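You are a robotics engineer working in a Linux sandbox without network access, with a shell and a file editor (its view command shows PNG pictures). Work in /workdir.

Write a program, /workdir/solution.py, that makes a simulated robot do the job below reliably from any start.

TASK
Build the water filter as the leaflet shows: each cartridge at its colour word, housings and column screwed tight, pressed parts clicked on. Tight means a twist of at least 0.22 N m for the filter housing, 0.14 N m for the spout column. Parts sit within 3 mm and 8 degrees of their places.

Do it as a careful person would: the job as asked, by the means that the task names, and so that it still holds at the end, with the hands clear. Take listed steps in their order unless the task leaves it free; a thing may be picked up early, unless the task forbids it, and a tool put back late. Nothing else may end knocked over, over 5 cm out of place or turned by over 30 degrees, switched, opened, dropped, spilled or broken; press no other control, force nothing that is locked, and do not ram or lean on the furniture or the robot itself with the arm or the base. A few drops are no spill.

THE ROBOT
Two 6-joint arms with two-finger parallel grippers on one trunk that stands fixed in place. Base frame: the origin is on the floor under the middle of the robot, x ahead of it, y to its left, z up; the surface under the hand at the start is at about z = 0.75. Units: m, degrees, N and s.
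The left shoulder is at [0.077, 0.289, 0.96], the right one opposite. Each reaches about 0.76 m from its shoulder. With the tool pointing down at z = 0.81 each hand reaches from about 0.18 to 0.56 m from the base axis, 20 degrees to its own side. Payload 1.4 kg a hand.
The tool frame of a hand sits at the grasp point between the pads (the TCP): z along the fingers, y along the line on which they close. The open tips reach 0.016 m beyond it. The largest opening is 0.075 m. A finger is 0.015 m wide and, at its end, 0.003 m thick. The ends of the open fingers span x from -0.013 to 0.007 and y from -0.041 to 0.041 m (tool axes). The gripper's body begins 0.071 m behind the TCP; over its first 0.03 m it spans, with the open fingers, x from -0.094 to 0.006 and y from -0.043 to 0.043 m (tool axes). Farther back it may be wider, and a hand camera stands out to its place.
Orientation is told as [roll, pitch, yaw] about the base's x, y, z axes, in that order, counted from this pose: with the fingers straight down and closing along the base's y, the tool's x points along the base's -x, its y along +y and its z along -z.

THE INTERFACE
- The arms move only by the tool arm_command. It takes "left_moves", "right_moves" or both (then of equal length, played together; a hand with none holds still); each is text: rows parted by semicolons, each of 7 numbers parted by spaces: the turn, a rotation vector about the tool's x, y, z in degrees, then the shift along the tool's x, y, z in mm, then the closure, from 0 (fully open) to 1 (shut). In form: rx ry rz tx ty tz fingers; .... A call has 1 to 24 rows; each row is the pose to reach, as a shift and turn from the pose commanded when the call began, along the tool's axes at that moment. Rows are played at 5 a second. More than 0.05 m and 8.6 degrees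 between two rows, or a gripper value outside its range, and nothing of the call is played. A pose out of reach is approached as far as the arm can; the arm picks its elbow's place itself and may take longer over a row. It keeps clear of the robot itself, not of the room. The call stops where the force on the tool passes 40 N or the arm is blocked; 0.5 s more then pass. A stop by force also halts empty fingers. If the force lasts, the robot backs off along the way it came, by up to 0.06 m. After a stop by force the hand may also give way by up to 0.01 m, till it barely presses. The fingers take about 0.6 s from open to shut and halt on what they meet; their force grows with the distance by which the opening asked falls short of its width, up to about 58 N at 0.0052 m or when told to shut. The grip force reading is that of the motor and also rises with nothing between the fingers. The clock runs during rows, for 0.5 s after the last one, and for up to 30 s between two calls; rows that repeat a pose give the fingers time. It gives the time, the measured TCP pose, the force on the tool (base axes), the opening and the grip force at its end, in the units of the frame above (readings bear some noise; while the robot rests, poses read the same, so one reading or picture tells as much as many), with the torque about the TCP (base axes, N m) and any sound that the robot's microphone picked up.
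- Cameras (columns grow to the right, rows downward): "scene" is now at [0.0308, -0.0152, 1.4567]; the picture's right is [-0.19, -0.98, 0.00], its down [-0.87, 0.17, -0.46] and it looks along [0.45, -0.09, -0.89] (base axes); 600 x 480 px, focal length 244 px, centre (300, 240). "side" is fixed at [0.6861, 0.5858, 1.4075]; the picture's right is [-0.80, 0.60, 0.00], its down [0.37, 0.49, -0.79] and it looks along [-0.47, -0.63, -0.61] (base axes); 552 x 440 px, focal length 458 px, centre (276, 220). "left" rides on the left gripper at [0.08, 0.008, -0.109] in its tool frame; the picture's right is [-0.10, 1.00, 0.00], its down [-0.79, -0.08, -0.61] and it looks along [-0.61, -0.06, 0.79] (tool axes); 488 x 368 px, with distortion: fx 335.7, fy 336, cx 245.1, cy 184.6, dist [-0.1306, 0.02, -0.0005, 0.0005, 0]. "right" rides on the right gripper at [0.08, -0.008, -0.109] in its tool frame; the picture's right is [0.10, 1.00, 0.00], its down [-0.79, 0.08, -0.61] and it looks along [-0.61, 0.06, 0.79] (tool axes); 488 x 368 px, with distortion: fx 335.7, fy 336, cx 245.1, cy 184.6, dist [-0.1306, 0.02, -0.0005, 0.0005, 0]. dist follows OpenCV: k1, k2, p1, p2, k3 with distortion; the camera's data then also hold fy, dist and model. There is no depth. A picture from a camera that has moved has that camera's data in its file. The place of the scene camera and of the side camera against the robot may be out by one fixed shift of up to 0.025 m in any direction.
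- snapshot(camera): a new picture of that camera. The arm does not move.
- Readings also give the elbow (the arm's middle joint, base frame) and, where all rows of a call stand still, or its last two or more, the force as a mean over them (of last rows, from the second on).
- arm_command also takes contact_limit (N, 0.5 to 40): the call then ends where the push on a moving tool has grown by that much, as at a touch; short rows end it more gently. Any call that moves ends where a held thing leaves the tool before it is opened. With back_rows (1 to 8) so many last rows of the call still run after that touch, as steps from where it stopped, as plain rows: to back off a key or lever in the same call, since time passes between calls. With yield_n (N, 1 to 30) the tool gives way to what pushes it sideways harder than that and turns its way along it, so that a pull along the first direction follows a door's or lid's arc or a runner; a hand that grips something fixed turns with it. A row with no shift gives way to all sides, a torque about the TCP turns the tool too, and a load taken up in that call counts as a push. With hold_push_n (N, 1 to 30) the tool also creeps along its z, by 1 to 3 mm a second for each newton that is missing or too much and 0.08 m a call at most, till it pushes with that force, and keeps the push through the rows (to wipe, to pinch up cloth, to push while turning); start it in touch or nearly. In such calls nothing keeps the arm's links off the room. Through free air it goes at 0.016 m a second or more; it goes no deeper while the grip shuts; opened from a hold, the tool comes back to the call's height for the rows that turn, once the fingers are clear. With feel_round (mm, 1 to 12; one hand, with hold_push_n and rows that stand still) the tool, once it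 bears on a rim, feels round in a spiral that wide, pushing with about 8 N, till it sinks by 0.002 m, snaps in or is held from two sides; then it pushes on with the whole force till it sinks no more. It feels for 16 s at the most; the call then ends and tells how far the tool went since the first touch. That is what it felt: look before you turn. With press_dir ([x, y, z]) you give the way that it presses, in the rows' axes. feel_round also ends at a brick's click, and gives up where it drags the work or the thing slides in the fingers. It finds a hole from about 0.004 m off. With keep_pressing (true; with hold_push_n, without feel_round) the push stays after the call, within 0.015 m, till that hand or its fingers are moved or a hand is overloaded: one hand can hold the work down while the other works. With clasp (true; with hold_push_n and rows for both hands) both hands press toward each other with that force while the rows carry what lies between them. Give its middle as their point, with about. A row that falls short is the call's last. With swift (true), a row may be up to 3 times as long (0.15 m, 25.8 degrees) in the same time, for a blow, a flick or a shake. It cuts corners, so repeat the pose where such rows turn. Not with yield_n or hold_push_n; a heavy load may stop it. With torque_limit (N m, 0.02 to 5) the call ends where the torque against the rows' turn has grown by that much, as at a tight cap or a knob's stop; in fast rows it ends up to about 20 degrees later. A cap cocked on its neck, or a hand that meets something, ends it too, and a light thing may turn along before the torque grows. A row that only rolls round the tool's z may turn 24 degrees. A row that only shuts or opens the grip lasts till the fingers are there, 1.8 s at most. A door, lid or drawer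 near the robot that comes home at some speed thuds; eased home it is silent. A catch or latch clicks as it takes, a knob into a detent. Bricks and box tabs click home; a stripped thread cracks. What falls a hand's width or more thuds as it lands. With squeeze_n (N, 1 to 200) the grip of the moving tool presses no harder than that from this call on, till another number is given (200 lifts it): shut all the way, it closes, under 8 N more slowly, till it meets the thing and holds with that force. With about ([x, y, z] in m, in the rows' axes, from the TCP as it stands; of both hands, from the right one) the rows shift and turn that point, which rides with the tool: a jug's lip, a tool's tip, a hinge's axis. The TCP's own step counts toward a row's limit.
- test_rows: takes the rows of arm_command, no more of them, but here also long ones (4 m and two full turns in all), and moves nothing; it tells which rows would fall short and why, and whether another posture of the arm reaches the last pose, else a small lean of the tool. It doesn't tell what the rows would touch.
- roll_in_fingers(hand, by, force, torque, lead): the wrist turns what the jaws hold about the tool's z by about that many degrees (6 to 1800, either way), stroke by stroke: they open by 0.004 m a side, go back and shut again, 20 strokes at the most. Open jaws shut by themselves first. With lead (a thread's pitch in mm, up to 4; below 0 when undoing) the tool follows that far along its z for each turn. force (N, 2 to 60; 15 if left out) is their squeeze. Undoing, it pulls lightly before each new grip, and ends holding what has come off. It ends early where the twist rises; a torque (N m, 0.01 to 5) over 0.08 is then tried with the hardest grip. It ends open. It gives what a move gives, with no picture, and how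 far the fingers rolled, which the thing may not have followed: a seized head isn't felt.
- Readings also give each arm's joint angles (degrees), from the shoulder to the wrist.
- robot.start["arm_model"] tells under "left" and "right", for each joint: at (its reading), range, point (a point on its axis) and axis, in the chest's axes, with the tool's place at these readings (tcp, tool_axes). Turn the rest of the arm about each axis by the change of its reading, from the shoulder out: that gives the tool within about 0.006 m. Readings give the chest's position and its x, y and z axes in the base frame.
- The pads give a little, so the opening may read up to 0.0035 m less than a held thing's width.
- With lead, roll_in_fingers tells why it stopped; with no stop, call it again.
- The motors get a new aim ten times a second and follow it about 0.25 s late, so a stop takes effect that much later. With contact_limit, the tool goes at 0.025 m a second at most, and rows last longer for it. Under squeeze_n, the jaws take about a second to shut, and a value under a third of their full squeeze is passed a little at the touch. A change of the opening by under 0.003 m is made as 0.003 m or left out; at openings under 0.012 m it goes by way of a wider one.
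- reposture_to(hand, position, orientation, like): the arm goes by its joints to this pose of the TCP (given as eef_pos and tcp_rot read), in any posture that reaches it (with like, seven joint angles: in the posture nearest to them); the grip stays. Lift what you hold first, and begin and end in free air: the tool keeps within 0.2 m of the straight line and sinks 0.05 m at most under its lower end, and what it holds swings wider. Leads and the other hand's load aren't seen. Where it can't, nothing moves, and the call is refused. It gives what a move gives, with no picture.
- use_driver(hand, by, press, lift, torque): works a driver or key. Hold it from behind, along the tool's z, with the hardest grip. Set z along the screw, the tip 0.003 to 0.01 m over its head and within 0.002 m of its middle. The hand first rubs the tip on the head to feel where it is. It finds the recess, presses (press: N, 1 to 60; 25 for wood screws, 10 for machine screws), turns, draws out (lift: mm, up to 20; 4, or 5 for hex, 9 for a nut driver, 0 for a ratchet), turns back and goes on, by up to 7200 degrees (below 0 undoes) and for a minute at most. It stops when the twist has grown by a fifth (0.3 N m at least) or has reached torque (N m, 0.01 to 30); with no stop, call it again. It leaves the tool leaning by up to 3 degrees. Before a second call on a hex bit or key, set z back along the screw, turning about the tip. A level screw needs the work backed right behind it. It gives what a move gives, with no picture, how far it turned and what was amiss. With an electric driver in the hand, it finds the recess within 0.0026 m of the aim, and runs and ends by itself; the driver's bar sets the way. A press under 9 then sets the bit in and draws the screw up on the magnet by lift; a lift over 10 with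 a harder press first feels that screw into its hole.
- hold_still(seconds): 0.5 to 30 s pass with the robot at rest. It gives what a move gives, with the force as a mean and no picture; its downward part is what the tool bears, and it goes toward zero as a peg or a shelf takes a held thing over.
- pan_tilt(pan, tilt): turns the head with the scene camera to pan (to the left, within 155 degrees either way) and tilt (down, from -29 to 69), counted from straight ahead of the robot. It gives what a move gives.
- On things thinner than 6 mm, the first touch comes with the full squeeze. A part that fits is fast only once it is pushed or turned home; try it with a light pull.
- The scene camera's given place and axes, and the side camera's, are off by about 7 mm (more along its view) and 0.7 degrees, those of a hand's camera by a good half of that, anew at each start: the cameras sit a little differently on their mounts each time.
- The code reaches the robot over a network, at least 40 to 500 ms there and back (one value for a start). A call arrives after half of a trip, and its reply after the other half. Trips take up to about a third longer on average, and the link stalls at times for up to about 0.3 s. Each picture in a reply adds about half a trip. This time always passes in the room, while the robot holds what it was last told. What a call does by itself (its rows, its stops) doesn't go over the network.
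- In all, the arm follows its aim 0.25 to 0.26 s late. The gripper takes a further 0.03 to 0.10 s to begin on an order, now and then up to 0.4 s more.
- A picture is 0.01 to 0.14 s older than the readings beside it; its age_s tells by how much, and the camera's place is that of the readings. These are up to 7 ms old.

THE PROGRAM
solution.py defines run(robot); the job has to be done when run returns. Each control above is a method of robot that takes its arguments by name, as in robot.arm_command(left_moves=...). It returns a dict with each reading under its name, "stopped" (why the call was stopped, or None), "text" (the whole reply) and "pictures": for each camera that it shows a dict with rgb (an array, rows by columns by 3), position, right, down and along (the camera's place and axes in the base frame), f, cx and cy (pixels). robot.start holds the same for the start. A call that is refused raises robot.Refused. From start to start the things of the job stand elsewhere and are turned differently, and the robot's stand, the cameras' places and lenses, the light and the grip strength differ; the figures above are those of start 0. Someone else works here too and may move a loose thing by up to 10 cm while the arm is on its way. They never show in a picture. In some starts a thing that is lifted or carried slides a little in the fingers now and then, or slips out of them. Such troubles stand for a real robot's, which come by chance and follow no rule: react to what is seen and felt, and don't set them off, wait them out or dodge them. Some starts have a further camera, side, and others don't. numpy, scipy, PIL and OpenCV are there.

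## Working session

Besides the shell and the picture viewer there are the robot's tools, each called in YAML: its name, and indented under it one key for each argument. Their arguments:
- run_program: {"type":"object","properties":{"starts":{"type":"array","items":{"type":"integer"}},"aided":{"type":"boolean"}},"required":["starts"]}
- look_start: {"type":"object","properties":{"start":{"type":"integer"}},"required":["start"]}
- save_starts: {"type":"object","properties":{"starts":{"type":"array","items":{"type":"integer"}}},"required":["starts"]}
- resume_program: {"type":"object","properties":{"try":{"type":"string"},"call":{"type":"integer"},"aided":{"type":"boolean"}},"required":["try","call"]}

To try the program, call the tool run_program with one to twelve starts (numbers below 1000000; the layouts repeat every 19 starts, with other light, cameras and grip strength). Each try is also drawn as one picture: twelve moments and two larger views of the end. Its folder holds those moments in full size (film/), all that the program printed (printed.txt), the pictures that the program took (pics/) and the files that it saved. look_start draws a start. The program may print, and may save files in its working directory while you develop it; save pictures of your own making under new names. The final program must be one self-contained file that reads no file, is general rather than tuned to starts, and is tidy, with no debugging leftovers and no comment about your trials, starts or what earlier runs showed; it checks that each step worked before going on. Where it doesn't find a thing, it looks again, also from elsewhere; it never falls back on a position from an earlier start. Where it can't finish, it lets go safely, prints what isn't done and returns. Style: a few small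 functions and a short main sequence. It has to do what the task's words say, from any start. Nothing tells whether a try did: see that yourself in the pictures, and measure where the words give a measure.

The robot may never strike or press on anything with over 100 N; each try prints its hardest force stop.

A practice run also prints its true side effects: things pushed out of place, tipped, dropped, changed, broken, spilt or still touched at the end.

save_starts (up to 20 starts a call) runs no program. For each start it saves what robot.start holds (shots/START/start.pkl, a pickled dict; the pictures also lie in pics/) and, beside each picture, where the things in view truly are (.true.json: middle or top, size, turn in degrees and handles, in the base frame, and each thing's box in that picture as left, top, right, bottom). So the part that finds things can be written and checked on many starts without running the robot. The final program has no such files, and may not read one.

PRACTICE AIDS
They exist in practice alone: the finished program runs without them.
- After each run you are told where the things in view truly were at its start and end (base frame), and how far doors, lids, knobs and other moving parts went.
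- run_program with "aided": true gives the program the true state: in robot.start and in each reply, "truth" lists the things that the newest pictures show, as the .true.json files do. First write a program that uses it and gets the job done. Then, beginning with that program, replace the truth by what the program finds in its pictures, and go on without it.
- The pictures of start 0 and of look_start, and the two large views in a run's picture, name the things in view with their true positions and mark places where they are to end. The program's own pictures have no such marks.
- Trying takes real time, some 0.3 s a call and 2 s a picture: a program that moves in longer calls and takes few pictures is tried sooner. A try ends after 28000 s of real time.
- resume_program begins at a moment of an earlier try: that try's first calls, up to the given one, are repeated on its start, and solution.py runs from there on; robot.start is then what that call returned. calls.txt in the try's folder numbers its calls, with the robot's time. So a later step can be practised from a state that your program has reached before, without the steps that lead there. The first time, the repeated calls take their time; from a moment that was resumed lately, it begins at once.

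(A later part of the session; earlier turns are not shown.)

```bash
cd /workdir && cat src/f_shapes.py src/g_find.py
```

```text
# ---------------------------------------------------------------- the parts' shapes

# Two chroma figures and their tolerance; how red, green and blue change on leaving the colour (0: any way);
# and the brightness, against the bright parts of a picture, at which a pixel surely hasn't and surely has it.
Colour = namedtuple('Colour', 'red green tolerance cue shade', defaults=((0, 0, 0), (-1, 0)))
BLUE = Colour(-.14, -.23, .13, (1.1, 0, -.7))
ORANGE = Colour(.3, .14, .11, (-1, 1, 0))
RED = Colour(.5, 0, .2, (-1, 1, 0))
GREEN = Colour(-.27, .19, .16, (1.3, -1.3, 0))
BLACK = Colour(0, -.02, .12, (.58, .58, .58), (.45, .3))
WHITE = Colour(.01, .02, .08, shade=(.27, .4))
PALE = Colour(0, 0, .08, shade=(.12, .25))
MIRROR = Colour(0, 0, 9)
CLEAR = None


class Shape:
    """Upright drums (bottom, top, radius, colour) and tubes (centre line, radius, colour), in millimetres.
    The uppermost drum may have a bevel, and the last tube a dark bore at its end."""

    def __init__(self, drums=(), tubes=(), bevel=0, bore=0):
        self.bore = bore * MM
        self.bevels = np.r_[np.zeros(len(drums))[1:], bevel * MM]
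        self.drums = [(low * MM, high * MM, radius * MM, colour) for low, high, radius, colour in drums]
        self.tubes = [(np.array(line) * MM, radius * MM, colour) for line, radius, colour in tubes]
        pieces = [(np.vstack([circle(UP * z, radius, 0, 12)[0] for z in (low, high)]), colour) for low, high, radius, colour in self.drums]
        pieces += [(np.vstack([line[k:k + 4] + way * radius for way in (*np.eye(3), *-np.eye(3))]), colour)
                   for line, radius, colour in self.tubes for k in range(0, len(line) - 1, 3)]
        self.corners = np.vstack([corners for corners, _ in pieces])
        self.bodies = [corners for corners, colour in pieces if colour is not CLEAR]
        self.height, self.hidden = self.corners[:, 2].max(), -1
        self.keyed, self.tall = bool(drums and tubes), self.height > 40 * MM
        self.core = Shape(drums) if self.keyed else self
        self.radius = norm(self.core.corners[:, :2], axis=1).max()

    def sunk(self, depth):
        """The same shape, of which nothing shows below this height."""
        shape = copy.copy(self)
        shape.hidden = depth
        return shape

    def front(self):
        """The same shape, of which only the nozzle or hook shows."""
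        shape = copy.copy(self)
        shape.drums = [(*drum[:3], CLEAR) for drum in self.drums]
        return shape

    def visible(self, points, eye):
        rays = points[:, None] + unit(eye - points)[:, None] * np.geomspace(MM, .12, 24)[:, None]
        away, z = np.hypot(rays[..., 0], rays[..., 1]), rays[..., 2]
        hits = [(z > low - 1e-5) & (z < high + 1e-5) & (away < np.minimum(radius, radius - bevel + high - z) - MM / 10)
                for (low, high, radius, _), bevel in zip(self.drums, self.bevels)]
        for line, radius, _ in self.tubes * self.keyed:
            ahead = np.linspace(line[:-1], line[1:], 4).reshape(-1, 3) - points[:, None]
            along = (ahead * unit(eye - points)[:, None]).sum(2)
            hits.append((along > 4 * radius) & ((ahead ** 2).sum(2) - along ** 2 < radius ** 2))
        return (points[:, 2] > self.hidden) & ~np.hstack([np.zeros((len(points), 1), bool), *hits]).any(1)

    def blocks(self, T):
        """The room that the shape takes at the pose T."""
        rods = [(UP * low, UP * high, radius) for low, high, radius, _ in self.drums]
        rods += [(line[0], line[-1] * [1, 1, 0] + UP * line[:, 2].max(), radius) for line, radius, _ in self.tubes]
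        rods = rods if self.drums else [(UP * self.height, UP * self.height, self.radius)]
        return [block(*carry(T, [a, b]), radius, radius * norm(np.cross(T[:3, :3] @ unit(b - a), UP))) for a, b, radius in rods]

    def outline(self, eye):
        """The edges that show from the point eye."""
        lines, tubes = [], list(self.tubes)
        for k, ((low, high, radius, colour), bevel) in enumerate(zip(self.drums, self.bevels)):
            if colour is CLEAR:
                continue
            count = 24 if radius > 8 * MM else 12
            points, along, out, cue = circle(UP * high, radius - bevel, colour.cue, count)
            far = (out @ eye < 0)[:, None]
            points += far * (((eye - points) * (out + UP)).sum(1, keepdims=True) > 0) * (out - UP) * bevel
            covered = k + 1 < len(self.drums) and self.drums[k + 1][2] > radius - MM
            lines.append((points, along, np.tile(UP, (count, 1)), cue) if covered else (points, along, out, cue * far * steep(eye, high)))
            if k == 0 or any(colour.cue):
                lines.append(circle(UP * low, radius, colour.cue, count))
            if high - low > 7 * MM:
                count = 3 + int((high - low) / (12 * MM))
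                tubes.append((np.linspace(low + 2 * MM, high - 2 * MM, count)[:, None] * UP, radius, colour))
        for line, radius, colour in tubes:
            along, toward = unit(np.gradient(line, axis=0)), eye - line
            toward -= along * (toward * along).sum(1, keepdims=True)
            for side in (-1, 1):
                out = unit(side * np.cross(along, unit(toward)) + toward * radius / (toward ** 2).sum(1, keepdims=True))
                lines.append((line + out * radius, along, out, np.ones((len(line), 3)) * colour.cue))
        outline = join(lines)
        shown = self.visible(outline[0], eye)
        outline = tuple(column[shown] for column in outline)
        if self.bore and unit(eye - self.tubes[-1][0][-1])[0] > .3:
            points, along, out, cue = circle(0, self.bore, BRIGHTER, 12)
            outline = join([outline, (points[:, ::-1] + self.tubes[-1][0][-1], along[:, ::-1], out[:, ::-1], cue)])
        return outline

    def skin(self, eye):
        """Points on the faces that show from the point eye, by colour."""
        facing = np.arctan2(eye[1], eye[0]) + np.array([-.6, 0, .6])
        facing = np.c_[np.cos(facing), np.sin(facing), np.zeros(3)]
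        patches = [(line + unit(eye - line) * radius, colour) for line, radius, colour in self.tubes]
        for low, high, radius, colour in self.drums:
            wall = [facing * radius + UP * (low + (high - low) * t) for t in (.3, .7)] * int(high - low > 7 * MM)
            top = [circle(UP * (high + MM / 50), radius * .65, 0, 6)[0]] * int(steep(eye, high) or not wall)
            patches.append((np.vstack(wall + top), colour))
        skins = {colour: np.vstack([points for points, other in patches if other == colour]) for _, colour in patches}
        skins = [(points[self.visible(points, eye)], colour) for colour, points in skins.items() if colour not in (CLEAR, MIRROR)]
        return [skin for skin in skins if len(skin[0])]


def steep(eye, height):
    """Whether a glossy level face at this height shows the eye its own colour rather than its surroundings."""
    return eye[2] - height > .55 * norm(eye[:2])


def arc(x, z, radius, start, end, count):
    return [(x + radius * np.cos(a), 0, z + radius * np.sin(a)) for a in rad(np.linspace(start, end, count))]


def cartridge(colour):
    return Shape([(0, 94, 19.1, colour), (94, 100, 19.3, PALE), (100, 108.3, 6, PALE)], bevel=.4)


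# How many there are; the levels for the fingertips; the squeeze; how far it goes into what takes it, and how high over
# the deck it then sits; and for a part with a front, the headings that the hand may have against it and how far it
# leans forward on its peg.
Part = namedtuple('Part', 'shape count levels squeeze entry seat turns lean', defaults=(0, (0,), 0))
WALL = 25.8
PARTS = {
    'housing': Part(Shape([(0, 13.2, 27.4, BLUE), (13.2, 115.4, 26.5, CLEAR), (115.4, 133, 16.8, BLUE)], bevel=2), 3, (69, 118), 35, 10, 4),
    'orange cartridge': Part(cartridge(ORANGE), 1, (50, 66, 82), 30, 19),
    'black cartridge': Part(cartridge(BLACK), 1, (50, 66, 82), 30, 19),
    'white cartridge': Part(cartridge(WHITE), 1, (50, 66, 82), 30, 19),
    'cap': Part(Shape([(0, 14, 11.8, BLUE)], bevel=1.2), 3, (4,), 40, 8, 100),
    'knob': Part(Shape([(0, 18.9, 13.2, GREEN)], bevel=2.2), 1, (5, 8), 50, 9.5),
    'limiter': Part(Shape([(0, 19.4, 6.2, RED)], bevel=.8), 1, (10,), 20, 11.2),
    'seal': Part(Shape(tubes=[([(x, z, 2) for x, _, z in arc(0, 0, WALL, 0, 350, 36)], 2.15, BLACK)]), 3, (0,), 8, 5, 14, (0, 180)),
    'column': Part(Shape([(0, 54.6, 14.8, MIRROR), (54.6, 60, 9.5, PALE), (60, 72.8, 5.3, PALE)], bevel=.4), 1, (34, 42), 30, 11.2),
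    'elbow': Part(Shape([(0, 34, 14.5, PALE), (34, 37, 12, PALE)],
                        [([(x, 0, 29) for x in xs], radius, PALE) for xs, radius in (((16, 18), 5.6), ((22, 23.5, 25), 4.9), ((27, 27.9), 4.1))],
                        bore=2.5),
                  1, (14, 22), 50, 11.2, 0, (180, 170, 190, 160, 200, 150, 210, 0, 15, -15)),
    'strainer': Part(Shape([(0, 19.3, 6.5, PALE)], bevel=.2), 1, (10,), 20, 11.2),
    'spout': Part(Shape([(0, 27, 9.6, MIRROR), (27, 29.5, 7, PALE), (29.5, 62, 4.1, MIRROR)],
                        [(arc(21, 67.5, 21, 180, 90, 7) + [(x, 0, 88.5) for x in range(25, 47, 4)] + arc(50, 75.5, 13, 90, 0, 8)
                          + [(63, 0, z) for z in (72, 69, 66, 63)], 4, MIRROR)]), 1, (46,), 50, 13, 60, (180, 0), 3.3),
}

# ---------------------------------------------------------------- finding shapes in pictures

def likeness(view, colour):
    """How well each pixel has this colour, from 0 to 255. The dark grey fingers give the white balance."""
    if colour not in view.maps:
        fingers = np.zeros(view.grey.shape, np.uint8)
        for piece in view.gripper[[1, 4]]:
            cv2.fillConvexPoly(fingers, cv2.convexHull(piece.round().astype(np.int32)), 1)
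        grey = view.rgb[(fingers > 0) & (view.grey < np.percentile(view.grey[fingers > 0], 70))].mean(0) + 3
        r, g, b = np.moveaxis(view.rgb * grey.mean() / grey, 2, 0)
        total = r + g + b
        red, green, shade = (r - g) / (total + 12), (g - b) / (total + 12), total / np.percentile(total[::3, ::3], 90)
        like = np.exp(-((red - colour.red) ** 2 + (green - colour.green) ** 2) ** 2 / colour.tolerance ** 4)
        view.maps[colour] = np.uint8(255 * like * np.clip((shade - colour.shade[0]) / (colour.shade[1] - colour.shade[0]), 0, 1))
    return view.maps[colour]


def edge_maps(view):
    """For eight directions, one below the other: how surely an edge across that direction runs by each pixel."""
    if 'edges' not in view.maps:
        rgb = cv2.GaussianBlur(view.rgb, (0, 0), .7)
        gx, gy = (cv2.Sobel(rgb, -1, *d) / 8 / (rgb.mean(2, keepdims=True) + 15) for d in ((1, 0), (0, 1)))
        across = [norm(gx * np.cos(a) + gy * np.sin(a), axis=2) for a in np.arange(8, dtype=np.float32) * np.pi / 8]
        maps = [np.clip((across[k] - 1.5 * across[k - 4] - .005) / .04, 0, 1) for k in range(8)]
        view.maps['edges'] = cv2.dilate(np.uint8(255 * np.vstack(maps)), np.ones((3, 3)))
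    return view.maps['edges']


def colour_score(view, shape, T, shifts):
    """For each shift of the pose T, how well the worst of the shape's colours suits the picture, outside the hand's shadow."""
    scores = [np.ones(len(shifts))]
    for points, colour in shape.skin(carry(inv(T), view.pose[:3, 3])):
        pixels, seen = view.sight(points, T, shifts)
        seen &= (carry(T, points) - view.tool[:3, 3]) @ view.tool[:3, 2] + (shifts @ view.tool[:3, 2])[:, None] > -20 * MM
        scores.append(((sample(likeness(view, colour), pixels) * seen).sum(1) / 255 + .4) / (seen.sum(1) + .5))
    return np.min(scores, 0)


def edge_score(view, shape, T, shifts):
    """For each shift of the pose T, how much of the shape's outline is there and how much of it is in sight."""
    outline = shape.outline(carry(inv(T), view.pose[:3, 3]))
    way = (np.arctan2(*view.normals(outline, T).T[::-1]) * 8 / np.pi).round() % 8
    pixels, seen = view.sight(outline[0], T, shifts)
    pixels[..., 1] += way * len(view.grey)
    return (sample(edge_maps(view), pixels) * seen).sum(1) / 255 / (seen.sum(1) + 3), seen.mean(1)


def weight(view, T):
    """How much a view tells of a thing at the pose T."""
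    return min(1, (.3 / norm(view.pose[:3, 3] - T[:3, 3])) ** 2)


def grid(cells, step):
    line = (np.arange(cells) - (cells - 1) / 2) * step
    return np.array([(x, y, 0) for x in line for y in line])


def scan(views, shape, T, tiles, cells=30, step=3 * MM):
    """How well the shape suits all the views at each place of a grid of tiles round the pose T: places and scores."""
    shifts = grid(cells, step)
    middles = (np.moveaxis(np.indices((*tiles, 1)), 0, -1)[:, :, 0] - np.subtract((*tiles, 1), 1) / 2) * cells * step
    total, weights = np.zeros((2, tiles[0] * cells, tiles[1] * cells))
    for view in views:
        score, share = np.zeros((2, *total.shape))
        for i, j in np.ndindex(*tiles):
            at, tile = frame(p=middles[i, j]) @ T, np.s_[i * cells:(i + 1) * cells, j * cells:(j + 1) * cells]
            seen = view.sight(UP[None] * shape.height / 2, at, shifts)[1][:, 0] if weight(view, at) > .3 else [0]
            if np.mean(seen) > .1:
                suits = colour_score(view, shape, at, shifts)
                edges, seen = edge_score(view, shape, at, shifts) if (suits * seen).max() > .3 else (0, seen)
                score[tile], share[tile] = np.reshape([suits * edges, seen ** 2 * weight(view, at)], (2, cells, cells))
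        total += cv2.dilate(score, np.ones((3, 3))) * share
        weights += share
    score = cv2.GaussianBlur(total / (weights + .5), (0, 0), .7)
    places = (middles[:, None, :, None] + shifts.reshape(cells, 1, cells, 3)).reshape(*total.shape, 3)
    return T[:3, 3] + places, score - cv2.GaussianBlur(score, (0, 0), 24 * MM / step)


def best_heading(views, shape, T):
    """The pose T, turned so that the shape's nozzle or hook suits the views best."""
    def suits(T):
        found = [(edge_score(view, shape, T, grid(5, 1.5 * MM)), weight(view, T)) for view in views]
        return sum((edges * seen).max() * share for (edges, seen), share in found)

    return max((T @ flat(0, 0, 0, rad(degrees)) for degrees in range(0, 360, 6)), key=suits)


def agreement(view, shape, T, level=False):
    """How well a shape's edges, or its level ones alone, are met in a picture, and how much of them is in sight."""
    lines = shape.outline(carry(inv(T), view.pose[:3, 3]))
    pixels, normals, contrast = view.edges(lines, T, 3)
    seen = np.isfinite(contrast)
    if level:
        seen &= abs((normals * unit(view.project(lines[0] + UP * MM, T) - view.project(lines[0], T))).sum(1)) > .6
    misses = ((view.project(lines[0], T) - pixels) * normals).sum(1)
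    edges = np.minimum(contrast / .12, 1) * np.exp(-(misses / (.8 + .1 / norm(view.pose[:3, 3] - T[:3, 3]))) ** 2)
    return edges[seen].sum() / (seen.sum() + 3), seen.mean()


def fit(view, shape, T, doubt, guess):
    """Fits a shape, expected at the pose T, to a picture. Gives the pose, how well it suits and how much is in sight."""
    def match(T, reach):
        return edge_matches(view, shape.outline(carry(inv(T), view.pose[:3, 3])), T, reach)

    T = T @ twist(adjust(view, T, doubt, match, (8, 4, 2), guess)[0])
    edges, seen = agreement(view, shape, T)
    return T, edges * colour_score(view, shape, T, grid(1, 0))[0], seen


def sharpness(view, shape, T):
    """How much of a shape's outline lies on edges that stand out from what is right beside them."""
    outline = shape.outline(carry(inv(T), view.pose[:3, 3]))
    (pixels, seen), normals = view.sight(outline[0], T), view.normals(outline, T)
    profile = sample(view.rgb, pixels[:, None] + np.arange(-4.5, 4.6, .75)[:, None] * normals[:, None])
    change = norm(profile[:, 2:] - profile[:, :-2], axis=2) / (profile.mean((1, 2))[:, None] + 15)
    return np.clip((change[:, 4:7].max(1) - change[:, [0, 1, -2, -1]].mean(1)) / .1, 0, 1)[seen].sum() / (seen.sum() + 3)


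def fit_front(view, shape, T, doubt, guess):
    """Fits a shape as fit does, but tries the headings near the guess's at which its nozzle or hook seems to show."""
    def worth(found):
        return found[1] + 3 * sharpness(view, front, found[0]) - .7 * abs(heading(inv(guess) @ found[0])) ** .5

    angles, front = rad(np.arange(-24, 25)), shape.front()
    scores = [max(sharpness(view, front, swivelled(guess, angle) @ frame(p=(0, y * MM, 0))) for y in (-.5, 0, .5)) for angle in angles]
    scores, likely = np.convolve(scores, (.25, .5, .25), 'same'), [0]
    for _ in range(4):
        likely.append(angles[scores.argmax()])
        scores[abs(angles - likely[-1]) < rad(3.5)] = 0
    return max((fit(view, shape, swivelled(T, angle), doubt, swivelled(guess, angle)) for angle in likely), key=worth)
```

```bash
cd /workdir && cat src/h_bench.py src/i_plan.py
```

```text
# ---------------------------------------------------------------- what stands on the table

BOX = np.array(list(itertools.product((-125, 125), (-63, 63), (0, 30)))) * MM
TRAY = TABLE + 3.7 * MM
SEEN = .2
# Places (x, y to the hand's own side), pitch and yaw from which a hand sees its half of the table.
SURVEY = ((.44, .05, 20, -90), (.34, .05, 10, -60), (.28, .15, 20, 60), (.28, .25, 20, 60), (.44, .25, 20, 90), (.52, .22, 35, 10),
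          (.5, .38, 35, 0), (.34, .35, 20, 90), (.28, .35, 20, -60), (.24, .45, 10, -30), (.46, .46, 25, -45), (.24, .25, -5, 0))
# Pitches, and swings away from the arm's own heading, from which a hand looks at a point.
LOOKS = ((10, 0), (30, 0), (10, 50), (40, 30), (5, -50), (20, -35), (25, 60), (45, -25), (50, 0), (35, -50),
         (-10, 25), (0, 90), (0, -90), (-20, -30), (-25, 0))


def world():
    return np.eye(4)


def apart(A, B):
    return norm(A[:2, 3] - B[:2, 3])


def backdrop(x, y):
    """The room behind the work that the hands keep out of: for the leaflet's sloping stand and for all that is farther back."""
    slope = [block((x + .17 + .04 * k, y - .14, TABLE), (x + .17 + .04 * k, y - .5, TABLE), .05, .022 * (k + 1)) for k in range(6)]
    return slope + [block((x + .44, -1, TABLE), (x + .44, 1, TABLE), .2, .5)]


class Thing:
    """A part, at its pose in the frame of what carries it: the table, the base or a hand."""

    def __init__(self, kind, T):
        self.kind, self.part, self.shape = kind, PARTS[kind], PARTS[kind].shape
        self.carrier, self.local, self.mounted, self.failed, self.turned = world, T, False, [], 0

    def put(self, T, carrier=None):
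        self.carrier = carrier or self.carrier
        self.local = inv(self.carrier()) @ T

    def pose(self):
        return self.carrier() @ self.local

    def top(self):
        return self.pose()[2, 3] + self.shape.height

    def under(self, T, shape):
        """Whether this thing stands under or inside that shape at the pose T."""
        return apart(self.pose(), T) < 15 * MM and self.top() < T[2, 3] + shape.height


class Bench:
    """The hands, the base and the parts: where they are, and how to see them and get by them."""

    def __init__(self, robot):
        self.rig, self.things, self.vacant, self.phantoms, self.backdrop = Rig(), [], [], [], []
        self.hands = [Hand(robot, self.rig, side) for side in ('right', 'left')]

    def on_base(self, points):
        return (abs(carry(inv(self.rig.base()), points)[..., :2]) < BOX[-1, :2]).all(-1)

    def base_blocks(self):
        base = self.rig.base()
        deck = [block(*carry(base, [(x * MM, y * MM, DECK) for x in (-108, 108)]), 21 * MM) for y in (-42, 0, 42)]
        collars = [block(*carry(base, [hole, hole + UP * collar(hole)[0]]), collar(hole)[2], 3 * MM) for hole in HOLES]
        return deck + collars + [block(*carry(base, [PIN, PIN]), 4 * MM, 10 * MM)]

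    def obstacles(self, hand):
        if not self.things:
            return [block(UP * .89, UP * .89, 2)] + self.backdrop
        blocks = [one for thing in self.things if thing is not hand.load for one in thing.shape.blocks(thing.pose())]
        return blocks + self.base_blocks() + self.backdrop + [block(UP * .762, UP * .762, 2)]

    def move(self, hand, goal):
        """Takes a hand to the goal by the lowest route that keeps clear of everything, with the other out of the way."""
        for other in self.hands:
            if other is not hand and norm(other.pose()[:3, 3] - other.parking[:3, 3]) > .05:
                other.go(*self.route(other, other.parking))
        hand.go(*self.route(hand, goal))

    def route(self, hand, goal):
        start, balls, blocks = hand.pose(), hand.balls(), self.obstacles(hand)

        def margin(goals):
            poses = [start] + hand.path(goals)
            gaps = np.array([clearance(T, balls, blocks) for T in poses])
            way = np.cumsum([0, *norm(np.diff([carry(T, balls[::9, :3])[:, :2] for T in poses], axis=0), axis=2).max(1)])
            spare = [(gaps - np.minimum(np.minimum(gaps[0] + slope * way, gaps[-1] + slope * (way[-1] - way)), most)).min() + 3 * MM
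                     for slope, most in ((.3, 22 * MM), (1.5, 45 * MM))]
            wide = spare[1] / 8 if hand.load and hand.load.shape.tall else 0
            return min(spare[0], wide) - sum(not hand.reaches(T) for T in poses[1:-1]) * 4 * MM

        def via(T, z):
            return hand.nearest(raised(T, z - T[2, 3])) if z > T[2, 3] + 5 * MM else None

        best = margin([goal]), [goal]
        for z in np.arange(min(start[2, 3], goal[2, 3]) + .02, 1.1, .02):
            if best[0] < 0:
                goals = [T for T in (via(start, z), via(goal, z), goal) if T is not None]
                best = max(best, (margin(goals), goals), key=lambda route: route[0])
        if best[0] < -4*MM: say('   ROUTE margin %.1f'%(best[0]*1000), [T[:3,3] for T in best[1]])
        return best[1]

    def mask(self, view, T=None, shape=None):
        """Tells a view what may hide this shape at the pose T or, with none, what may hide the base."""
        others = [thing for thing in self.things if thing.kind != 'seal'
                  and (T is None or not thing.under(raised(T, 9 * MM), shape))]
        beside_base = T is not None and T[2, 3] < TABLE + DECK - 9 * MM
        bodies = [carry(thing.pose(), body) for thing in others for body in thing.shape.bodies]
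        view.mask(bodies + [carry(self.rig.base(), BOX)] * int(beside_base))

    def measure(self, view, thing, doubt, shifts=(), hidden=-1):
        """Fits a thing to a view from where it should be, and from the likeliest of these shifts away from there.
        Gives its pose and how well that suits."""
        T, shape, core = thing.pose(), thing.shape, thing.shape.core.sunk(hidden)
        self.mask(view, T, shape)
        starts = [T]
        if len(shifts):
            scores = colour_score(view, core, T, shifts) * edge_score(view, core, T, shifts)[0]
            for _ in range(3):
                starts.append(frame(p=shifts[scores.argmax()]) @ T)
                scores[norm(shifts - shifts[scores.argmax()], axis=1) < 5 * MM] = 0
        if not shape.drums:
            starts = starts[:2] + [T @ twist([np.cos(a) / 6, np.sin(a) / 6, 0, 0, 0, 0]) for T in starts[:2] for a in range(6)]
        T, quality, seen = max((fit(view, core, thing.pose(), doubt, guess) for guess in starts), key=lambda found: found[1])
        if shape.keyed:
            T, quality, seen = fit_front(view, shape, thing.pose(), doubt, T)
        fitted(view, thing, T, quality, seen)
        return T, quality * min(seen / (.25 if len(shifts) else .1), 1)

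    def see_base(self, view):
        """Fits the base: freely where its print shows that it has been pushed, else close to where it was."""
        rig, base, state = self.rig, self.rig.base(), copy.deepcopy((self.rig.x, self.rig.P))
        self.mask(view)
        rig.loosen_base(8, 4)
        seen = rig.see_base(view, (12, 5, 3, 2), base) and differ(base, rig.base(), 3, 1.2)
        if not seen:
            rig.x, rig.P = state
            view.pose = rig.camera(view.hand)
            rig.loosen_base(1, .4)
            seen = rig.see_base(view)
        say('    base',seen,deg(inv(base)@self.rig.base())[2:5])
        return seen

    def vantages(self, hand, point):
        """Poses from which the hand's camera sees this point, as low as is safe."""
        middle = point + unit((hand.root[:3, 3] - point) * [1, 1, 0]) * min(.04, max(point[0] - .25, 0))
        balls, blocks = hand.balls(), self.obstacles(hand)
        for pitch, swing in LOOKS:
            R = tool(middle, pitch, hand.azimuth(middle) + swing * hand.outward)[:3, :3]
            eye, ray = R @ [.08, 0, -.109], R @ [-.35, 0, .937]
            poses = (frame(R, middle - eye + ray * (height + eye[2]) / ray[2]) for height in (.12, .15, .18, .21, .24))
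            poses = (T for T in poses if not behind_trunk(T[:3, 3] + eye, point - [.025, 0, .015]) and hand.reaches(T)
                     and clearance(T, balls, blocks) > 15 * MM)
            yield from itertools.islice(poses, 1)

    def find_base(self, hand):
        """Looks for the base, first where it was last seen."""
        spots = [np.array([x, y, TABLE + DECK]) for x, y in ((.47, -.09), (.36, -.05), (.55, -.1), (.45, .1), (.45, -.25))]
        spots = [self.rig.base()[:3, 3] + UP * DECK] * 3 * self.rig.found + spots * 2
        for count in range(12):
            poses = list(self.vantages(hand, spots.pop(0)))
            if not poses:
                continue
            self.move(hand, poses[count % min(len(poses), 3)])
            view = hand.look()
            if self.things and self.see_base(view):
                return
            if self.things and count == 2:
                self.rig.loosen_base(60, 15)
            if not self.things or count >= 2:
                found, likeliest = self.rig.find_base(view)
                say('  find_base', hand.side, found, likeliest[:2,3], hand.aligned)
                if found:
                    return
                spots.insert(count % 2, likeliest[:3, 3] + UP * DECK)
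        raise Mishap('the base was not found')

    def calibrate(self, hand):
        """Learns the errors of an arm by looking at the base from several sides."""
        self.find_base(hand)
        good = 0
        for T in list(self.vantages(hand, self.rig.base()[:3, 3] + UP * DECK)) * 2:
            if good < 5:
                self.move(hand, T)
                pre=inv(hand.pose())@self.rig.base()
                good += self.rig.see_base(hand.look(), (10, 4, 2))
                say('  cal',good,hand.aligned,deg(pre@inv(inv(hand.pose())@self.rig.base())))
        if good < 3:
            raise Mishap('the base was not seen well enough')

    def survey(self, hand, jitter=0):
        """Views of the hand's half of the table."""
        views, hand.opening = [], 0
        for x, y, pitch, yaw in SURVEY:
            T = tool((x, y * hand.outward, .96), pitch, yaw * hand.outward + jitter)
            if hand.reaches(T) and clearance(T, hand.balls(), self.obstacles(hand)) > 15 * MM:
                self.move(hand, T)
                views.append(hand.look())
                if not self.things:
                    self.rig.see_base(views[-1])
        return views

    def take_stock(self):
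        """Finds the base, calibrates both arms on it and finds the parts."""
        views = []
        self.rig.forget()
        for hand in self.hands:
            hand.aligned, hand.opening = False, OPEN
            self.calibrate(hand)
            self.backdrop = backdrop(*self.rig.base()[:2, 3])
            views += self.survey(hand)
        self.rig.pin(lambda x: x[48:])
        for kind in PARTS:
            self.detect(views, kind)

    def detect(self, views, kind, middle=(.47, 0), tiles=(8, 15), leniency=1):
        """Adds the things of this kind that the views show and that are missing."""
        shape, count = PARTS[kind].shape, PARTS[kind].count
        bodies = [carry(thing.pose(), thing.shape.corners) for thing in self.things] + [carry(self.rig.base(), BOX)]
        for view in views:
            view.pose = self.rig.tool(view.hand.side, view.q) @ self.rig.mount(view.hand)
            view.mask(bodies)
        places, scores = scan(views, shape.core, flat(*middle, TRAY if shape.drums else TRAY + 5 * MM), tiles)
        scores[self.on_base(places)] = 0
        for phantom in self.phantoms:
            scores[norm(places[..., :2] - phantom.pose()[:2, 3], axis=2) < 15 * MM] *= .6 if phantom.kind == kind else 1
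        least = .14 if kind in ('housing', 'orange cartridge', 'cap', 'knob', 'limiter') else .26
        while sum(thing.kind == kind for thing in self.things) < count:
            for thing in self.things:
                room = max(thing.shape.radius + shape.radius - 8 * MM, 15 * MM)
                scores[norm(places[..., :2] - thing.pose()[:2, 3], axis=2) < room] = 0
            if scores.max() < least * leniency:
                say('  MISSING', kind, '%.2f'%scores.max(), places.reshape(-1, 3)[scores.argmax()]*1000)
                break
            T = flat(*places.reshape(-1, 3)[scores.argmax()])
            if shape.keyed:
                T = best_heading([view for view in views if view.sight(UP[None] * .02, T)[1][0]], shape, T)
            self.things.append(Thing(kind, T))
            self.things[-1].failed = [pose for phantom in self.phantoms if phantom.kind == kind for pose in phantom.failed]
            say('  found', kind, '%.2f'%scores.max(), (T[:3,3]*1000).round(), round(np.degrees(heading(T))))

    def loose(self, kind):
        """The things of this kind that are yet to be mounted. With none at hand it looks for them, ever more widely."""
        def found():
            return [thing for thing in self.things if thing.kind == kind and not thing.mounted]

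        lost = [phantom.pose() for phantom in self.phantoms if phantom.kind == kind][-1:]
        for T in lost * (sum(thing.kind == kind for thing in self.things) < PARTS[kind].count):
            self.detect(self.look_round(T[:3, 3]), kind, T[:2, 3], (4, 4))
        for jitter, leniency in (15, .9), (-15, .6):
            if not found():
                self.detect([view for hand in self.hands for view in self.survey(hand, jitter)], kind, leniency=leniency)
        if not found():
            raise Unfinished(f'no {kind} was found')
        return found()

    def nearer(self, point):
        return min(self.hands, key=lambda hand: norm(point - hand.root[:3, 3]))

    def look_round(self, point):
        """Views of the table round a point."""
        hand = self.nearer(point)
        views, hand.opening = [], 0
        for k, shift in enumerate(((0, 0, 0), (.06, .06, 0), (.06, -.06, 0), (-.05, -.06, 0), (-.05, .06, 0))):
            poses = list(self.vantages(hand, np.array([*point[:2], TABLE + DECK]) + shift))
            if poses:
                self.move(hand, poses[k % len(poses)])
                views.append(hand.look())
        return views

    def lose(self, thing):
        """Forgets a thing that is not where it should be."""
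        thing.put(thing.pose(), world)
        self.things.remove(thing)
        self.phantoms.append(thing)
        for hand in self.hands:
            hand.load = None if hand.load is thing else hand.load


# ---------------------------------------------------------------- choosing how to hold a part

# The tool's pose in the part's frame, the height of the fingertips there, the part's width, and what speaks against it.
Grip = namedtuple('Grip', 'frame level width cost')
Plan = namedtuple('Plan', 'cost hand grip poses')
PITCHES = -27, -20, -10, 0, 10, 20, 27, 34, 41, 48, 55, 62
ROOM = 17 * MM


def pitch_cost(pitch):
    return ((pitch - 18) / 20) ** 2


def wall_grip(radius, level, pitch, turn, cost=0):
    """A grip on the wall of a ring, at the ring's +y side."""
    side = 1 if abs(turn) < 90 else -1
    T = flat(0, 0, 0, rad(turn)) @ tool((0, side * radius * MM, level * MM), pitch) @ frame(p=(-pitch / 7 * MM, 0, -16 * MM))
    return Grip(T, level * MM, 4.3 * MM, pitch_cost(pitch) + cost)


@functools.cache
def grips(kind):
    part, found = PARTS[kind], []
    for (rank, level), pitch, turn in itertools.product(enumerate(part.levels), PITCHES, part.turns):
        if kind == 'seal':
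            found.append(wall_grip(WALL, level, pitch, turn))
            continue
        height = level + 6 * np.cos(rad(pitch)) + 6.5 * abs(np.sin(rad(pitch)))
        width = 2 * next(radius for _, high, radius, _ in part.shape.drums if high > level * MM)
        cost = pitch_cost(pitch) + rank * (4 if kind == 'housing' else 1) + (np.sin(rad(turn)) / .35) ** 2
        found.append(Grip(tool(UP * height * MM, pitch, turn) @ frame(p=(0, 0, -10 * MM)), level * MM, width, cost))
    return found


class Site:
    """A pose at which a thing is gripped or let go, and what stands round it. The hand has to reach it from above,
    with the thing at least as high as rise, turned by each of the swings and pushing with this force. A round thing
    may have any heading. Seals lie on rails that run from front to back, and the fingers have to miss those."""

    def __init__(self, bench, thing, T, rise=0, swings=(0,), force=0, keyed=False):
        self.thing, self.T, self.rise, self.swings, self.force, self.known = thing, T, rise, swings, force, {}
        self.keyed = keyed or thing.shape.keyed
        self.on_rails = thing.kind == 'seal' and not bench.on_base(T[:3, 3])
        others = [other for other in bench.things if other is not thing and not other.under(T, thing.shape)]
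        self.beside = [one for other in others for one in other.shape.blocks(other.pose())] + bench.backdrop
        self.below = [block(UP * TABLE, UP * TRAY, 2)]
        (self.below if bench.on_base(T[:3, 3]) else self.beside).extend(bench.base_blocks())

    def cost(self, hand, grip, T):
        low = T @ grip.frame
        high = raised(low, max(self.rise, clear_of(self.thing, grip)))
        q, width = [hand.joints(low), hand.joints(high)], min(grip.width + ROOM, OPEN)
        room = min(hand.room(one, width) for one in np.linspace(*q, 4)) / MM
        if room <= 0 or low[1, 3] * hand.outward < -.25:
            return np.inf
        balls, q = gripper_balls(round(width, 3)), np.degrees(q)
        gap = min(clearance(low, balls, self.beside), clearance(low, balls[54:], self.below)) / MM
        limit = np.minimum(q - np.degrees(LOW), np.degrees(HIGH) - q).min()
        failed = sum(np.exp(-(norm(low - pose) / .3) ** 2 - (apart(low, pose) / .03) ** 2) for pose in self.thing.failed)
        sight = np.linspace([*carry(high, hand.mount[:3, 3]), 0], [*T[:3, 3] + UP * self.thing.shape.height / 2, 8 * MM], 6)
        hidden = 2.5 if behind_trunk(sight[0, :3], T[:3, 3] - [self.thing.shape.radius, 0, 0]) else min(-clearance(world(), sight, self.beside) / (8 * MM), 1.5)
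        rails = self.on_rails * 4 * (abs(low[1, 1]) - .3)
        weak = 5 * (self.force > 0 and hand.room(hand.pressing(low, inv(grip.frame), self.force), grip.width) <= 0)
        faults = ((15 - gap) / 4, 7 - gap, (10 - room) / 4, (-41 - q[0, 2]) / 5, (8 - limit) / 3, abs(q[0, 4]) / 50, abs(q[0, 5]) / 80,
                  hidden, weak, rails)
        return (np.maximum(faults, 0) ** 2).sum() + 8 * failed if gap > 0 else np.inf

    def turned(self, grip, yaw):
        """The thing's pose with which the tool has this heading."""
        return self.T @ flat(0, 0, 0, rad(yaw + 90) - np.arctan2(*(self.T @ grip.frame)[1::-1, 1]))

    def best(self, hand, grip):
        """The least cost of this grip here, and the thing's pose for it."""
        if (hand, id(grip)) not in self.known:
            yaws = hand.azimuth(self.T[:3, 3]) + np.arange(-90, 91, 15)
            poses = [self.T] if self.keyed else [self.turned(grip, yaw) for yaw in yaws]
            costs = np.array([self.cost(hand, grip, T) for T in poses] + [np.inf] * len(self.swings))
            costs = np.max([np.roll(costs, k) for k in self.swings], 0)
            self.known[hand, id(grip)] = costs.min(), poses[costs.argmin()]
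        return self.known[hand, id(grip)]


def clear_of(thing, grip):
    """How far the hand has to rise for its fingers to be well clear of the thing."""
    return thing.shape.height - grip.level + 20 * MM


def plan(bench, choices, *sites):
    """The hand and the grip that serve best at all these sites."""
    best = Plan(np.inf, None, None, None)
    for grip, hand in itertools.product(sorted(choices, key=lambda grip: grip.cost), bench.hands):
        cost, poses = grip.cost, []
        for site in sites:
            if cost < best.cost:
                more, T = site.best(hand, grip)
                cost, poses = cost + more, poses + [T]
        if cost < best.cost:
            best = Plan(cost, hand, grip, poses)
    return best


def plan_transfer(bench, thing, target):
    """The best plan to take a thing to the target or, where no one grip will do, to a free spot on the way.
    Also tells which of these it is."""
    source, choices = Site(bench, thing, thing.pose()), grips(thing.kind)
    best = plan(bench, choices, source, target)
    total, direct = best.cost, True
    for T in free_spots(bench, thing):
        if total > 14 and apart(T, thing.pose()) > 30 * MM and thing.kind != 'spout':
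            spot = Site(bench, thing, T)
            first = plan(bench, choices, source, spot)
            cost = first.cost + 6 + (plan(bench, choices, spot, target).cost if first.cost + 6 < total else 0)
            if cost < total:
                best, total, direct = first, cost, False
    return total, best, direct


def free_spots(bench, thing):
    """Poses at which a thing can be stood: where others stood before, and on the base's deck."""
    points = bench.vacant + [carry(bench.rig.base(), (x * MM, -38 * MM, DECK)) for x in (-90, 0, 75)]
    blocks = [one for other in bench.things if other is not thing for one in other.shape.blocks(other.pose())]
    foot, blocks = np.array([[0, 0, 0, thing.shape.radius]]), blocks + bench.base_blocks()[3:]
    return [flat(*point, rad(degrees)) for point in points if clearance(frame(p=point), foot, blocks) > 3 * MM
            for degrees in range(0, 360, 45 if thing.shape.keyed else 360)]


def plan_strokes(bench, thing):
    """The hand, the grip, the thing's pose at the start and the angle of the longest stroke that turns it."""
    site, best = Site(bench, thing, thing.pose()), (-np.inf,)
    for hand, grip in itertools.product(bench.hands, grips(thing.kind)):
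        poses = [site.turned(grip, hand.azimuth(site.T[:3, 3]) + yaw) for yaw in range(90, -91, -10)]
        costs = [site.cost(hand, grip, T) for T in poses]
        for first, last in itertools.combinations(range(len(poses)), 2):
            worth = 6 * np.log(min(last - first, 14)) - max(costs[first:last + 1]) / 2 - grip.cost / 4 + grip.level / (10 * MM)
            if worth > best[0] and last - first <= 14:
                best = worth, hand, grip, poses[first], 10 * (last - first)
    if len(best) == 1:
        raise Mishap(f'there is no room to turn the {thing.kind}')
    return best[1:]
```

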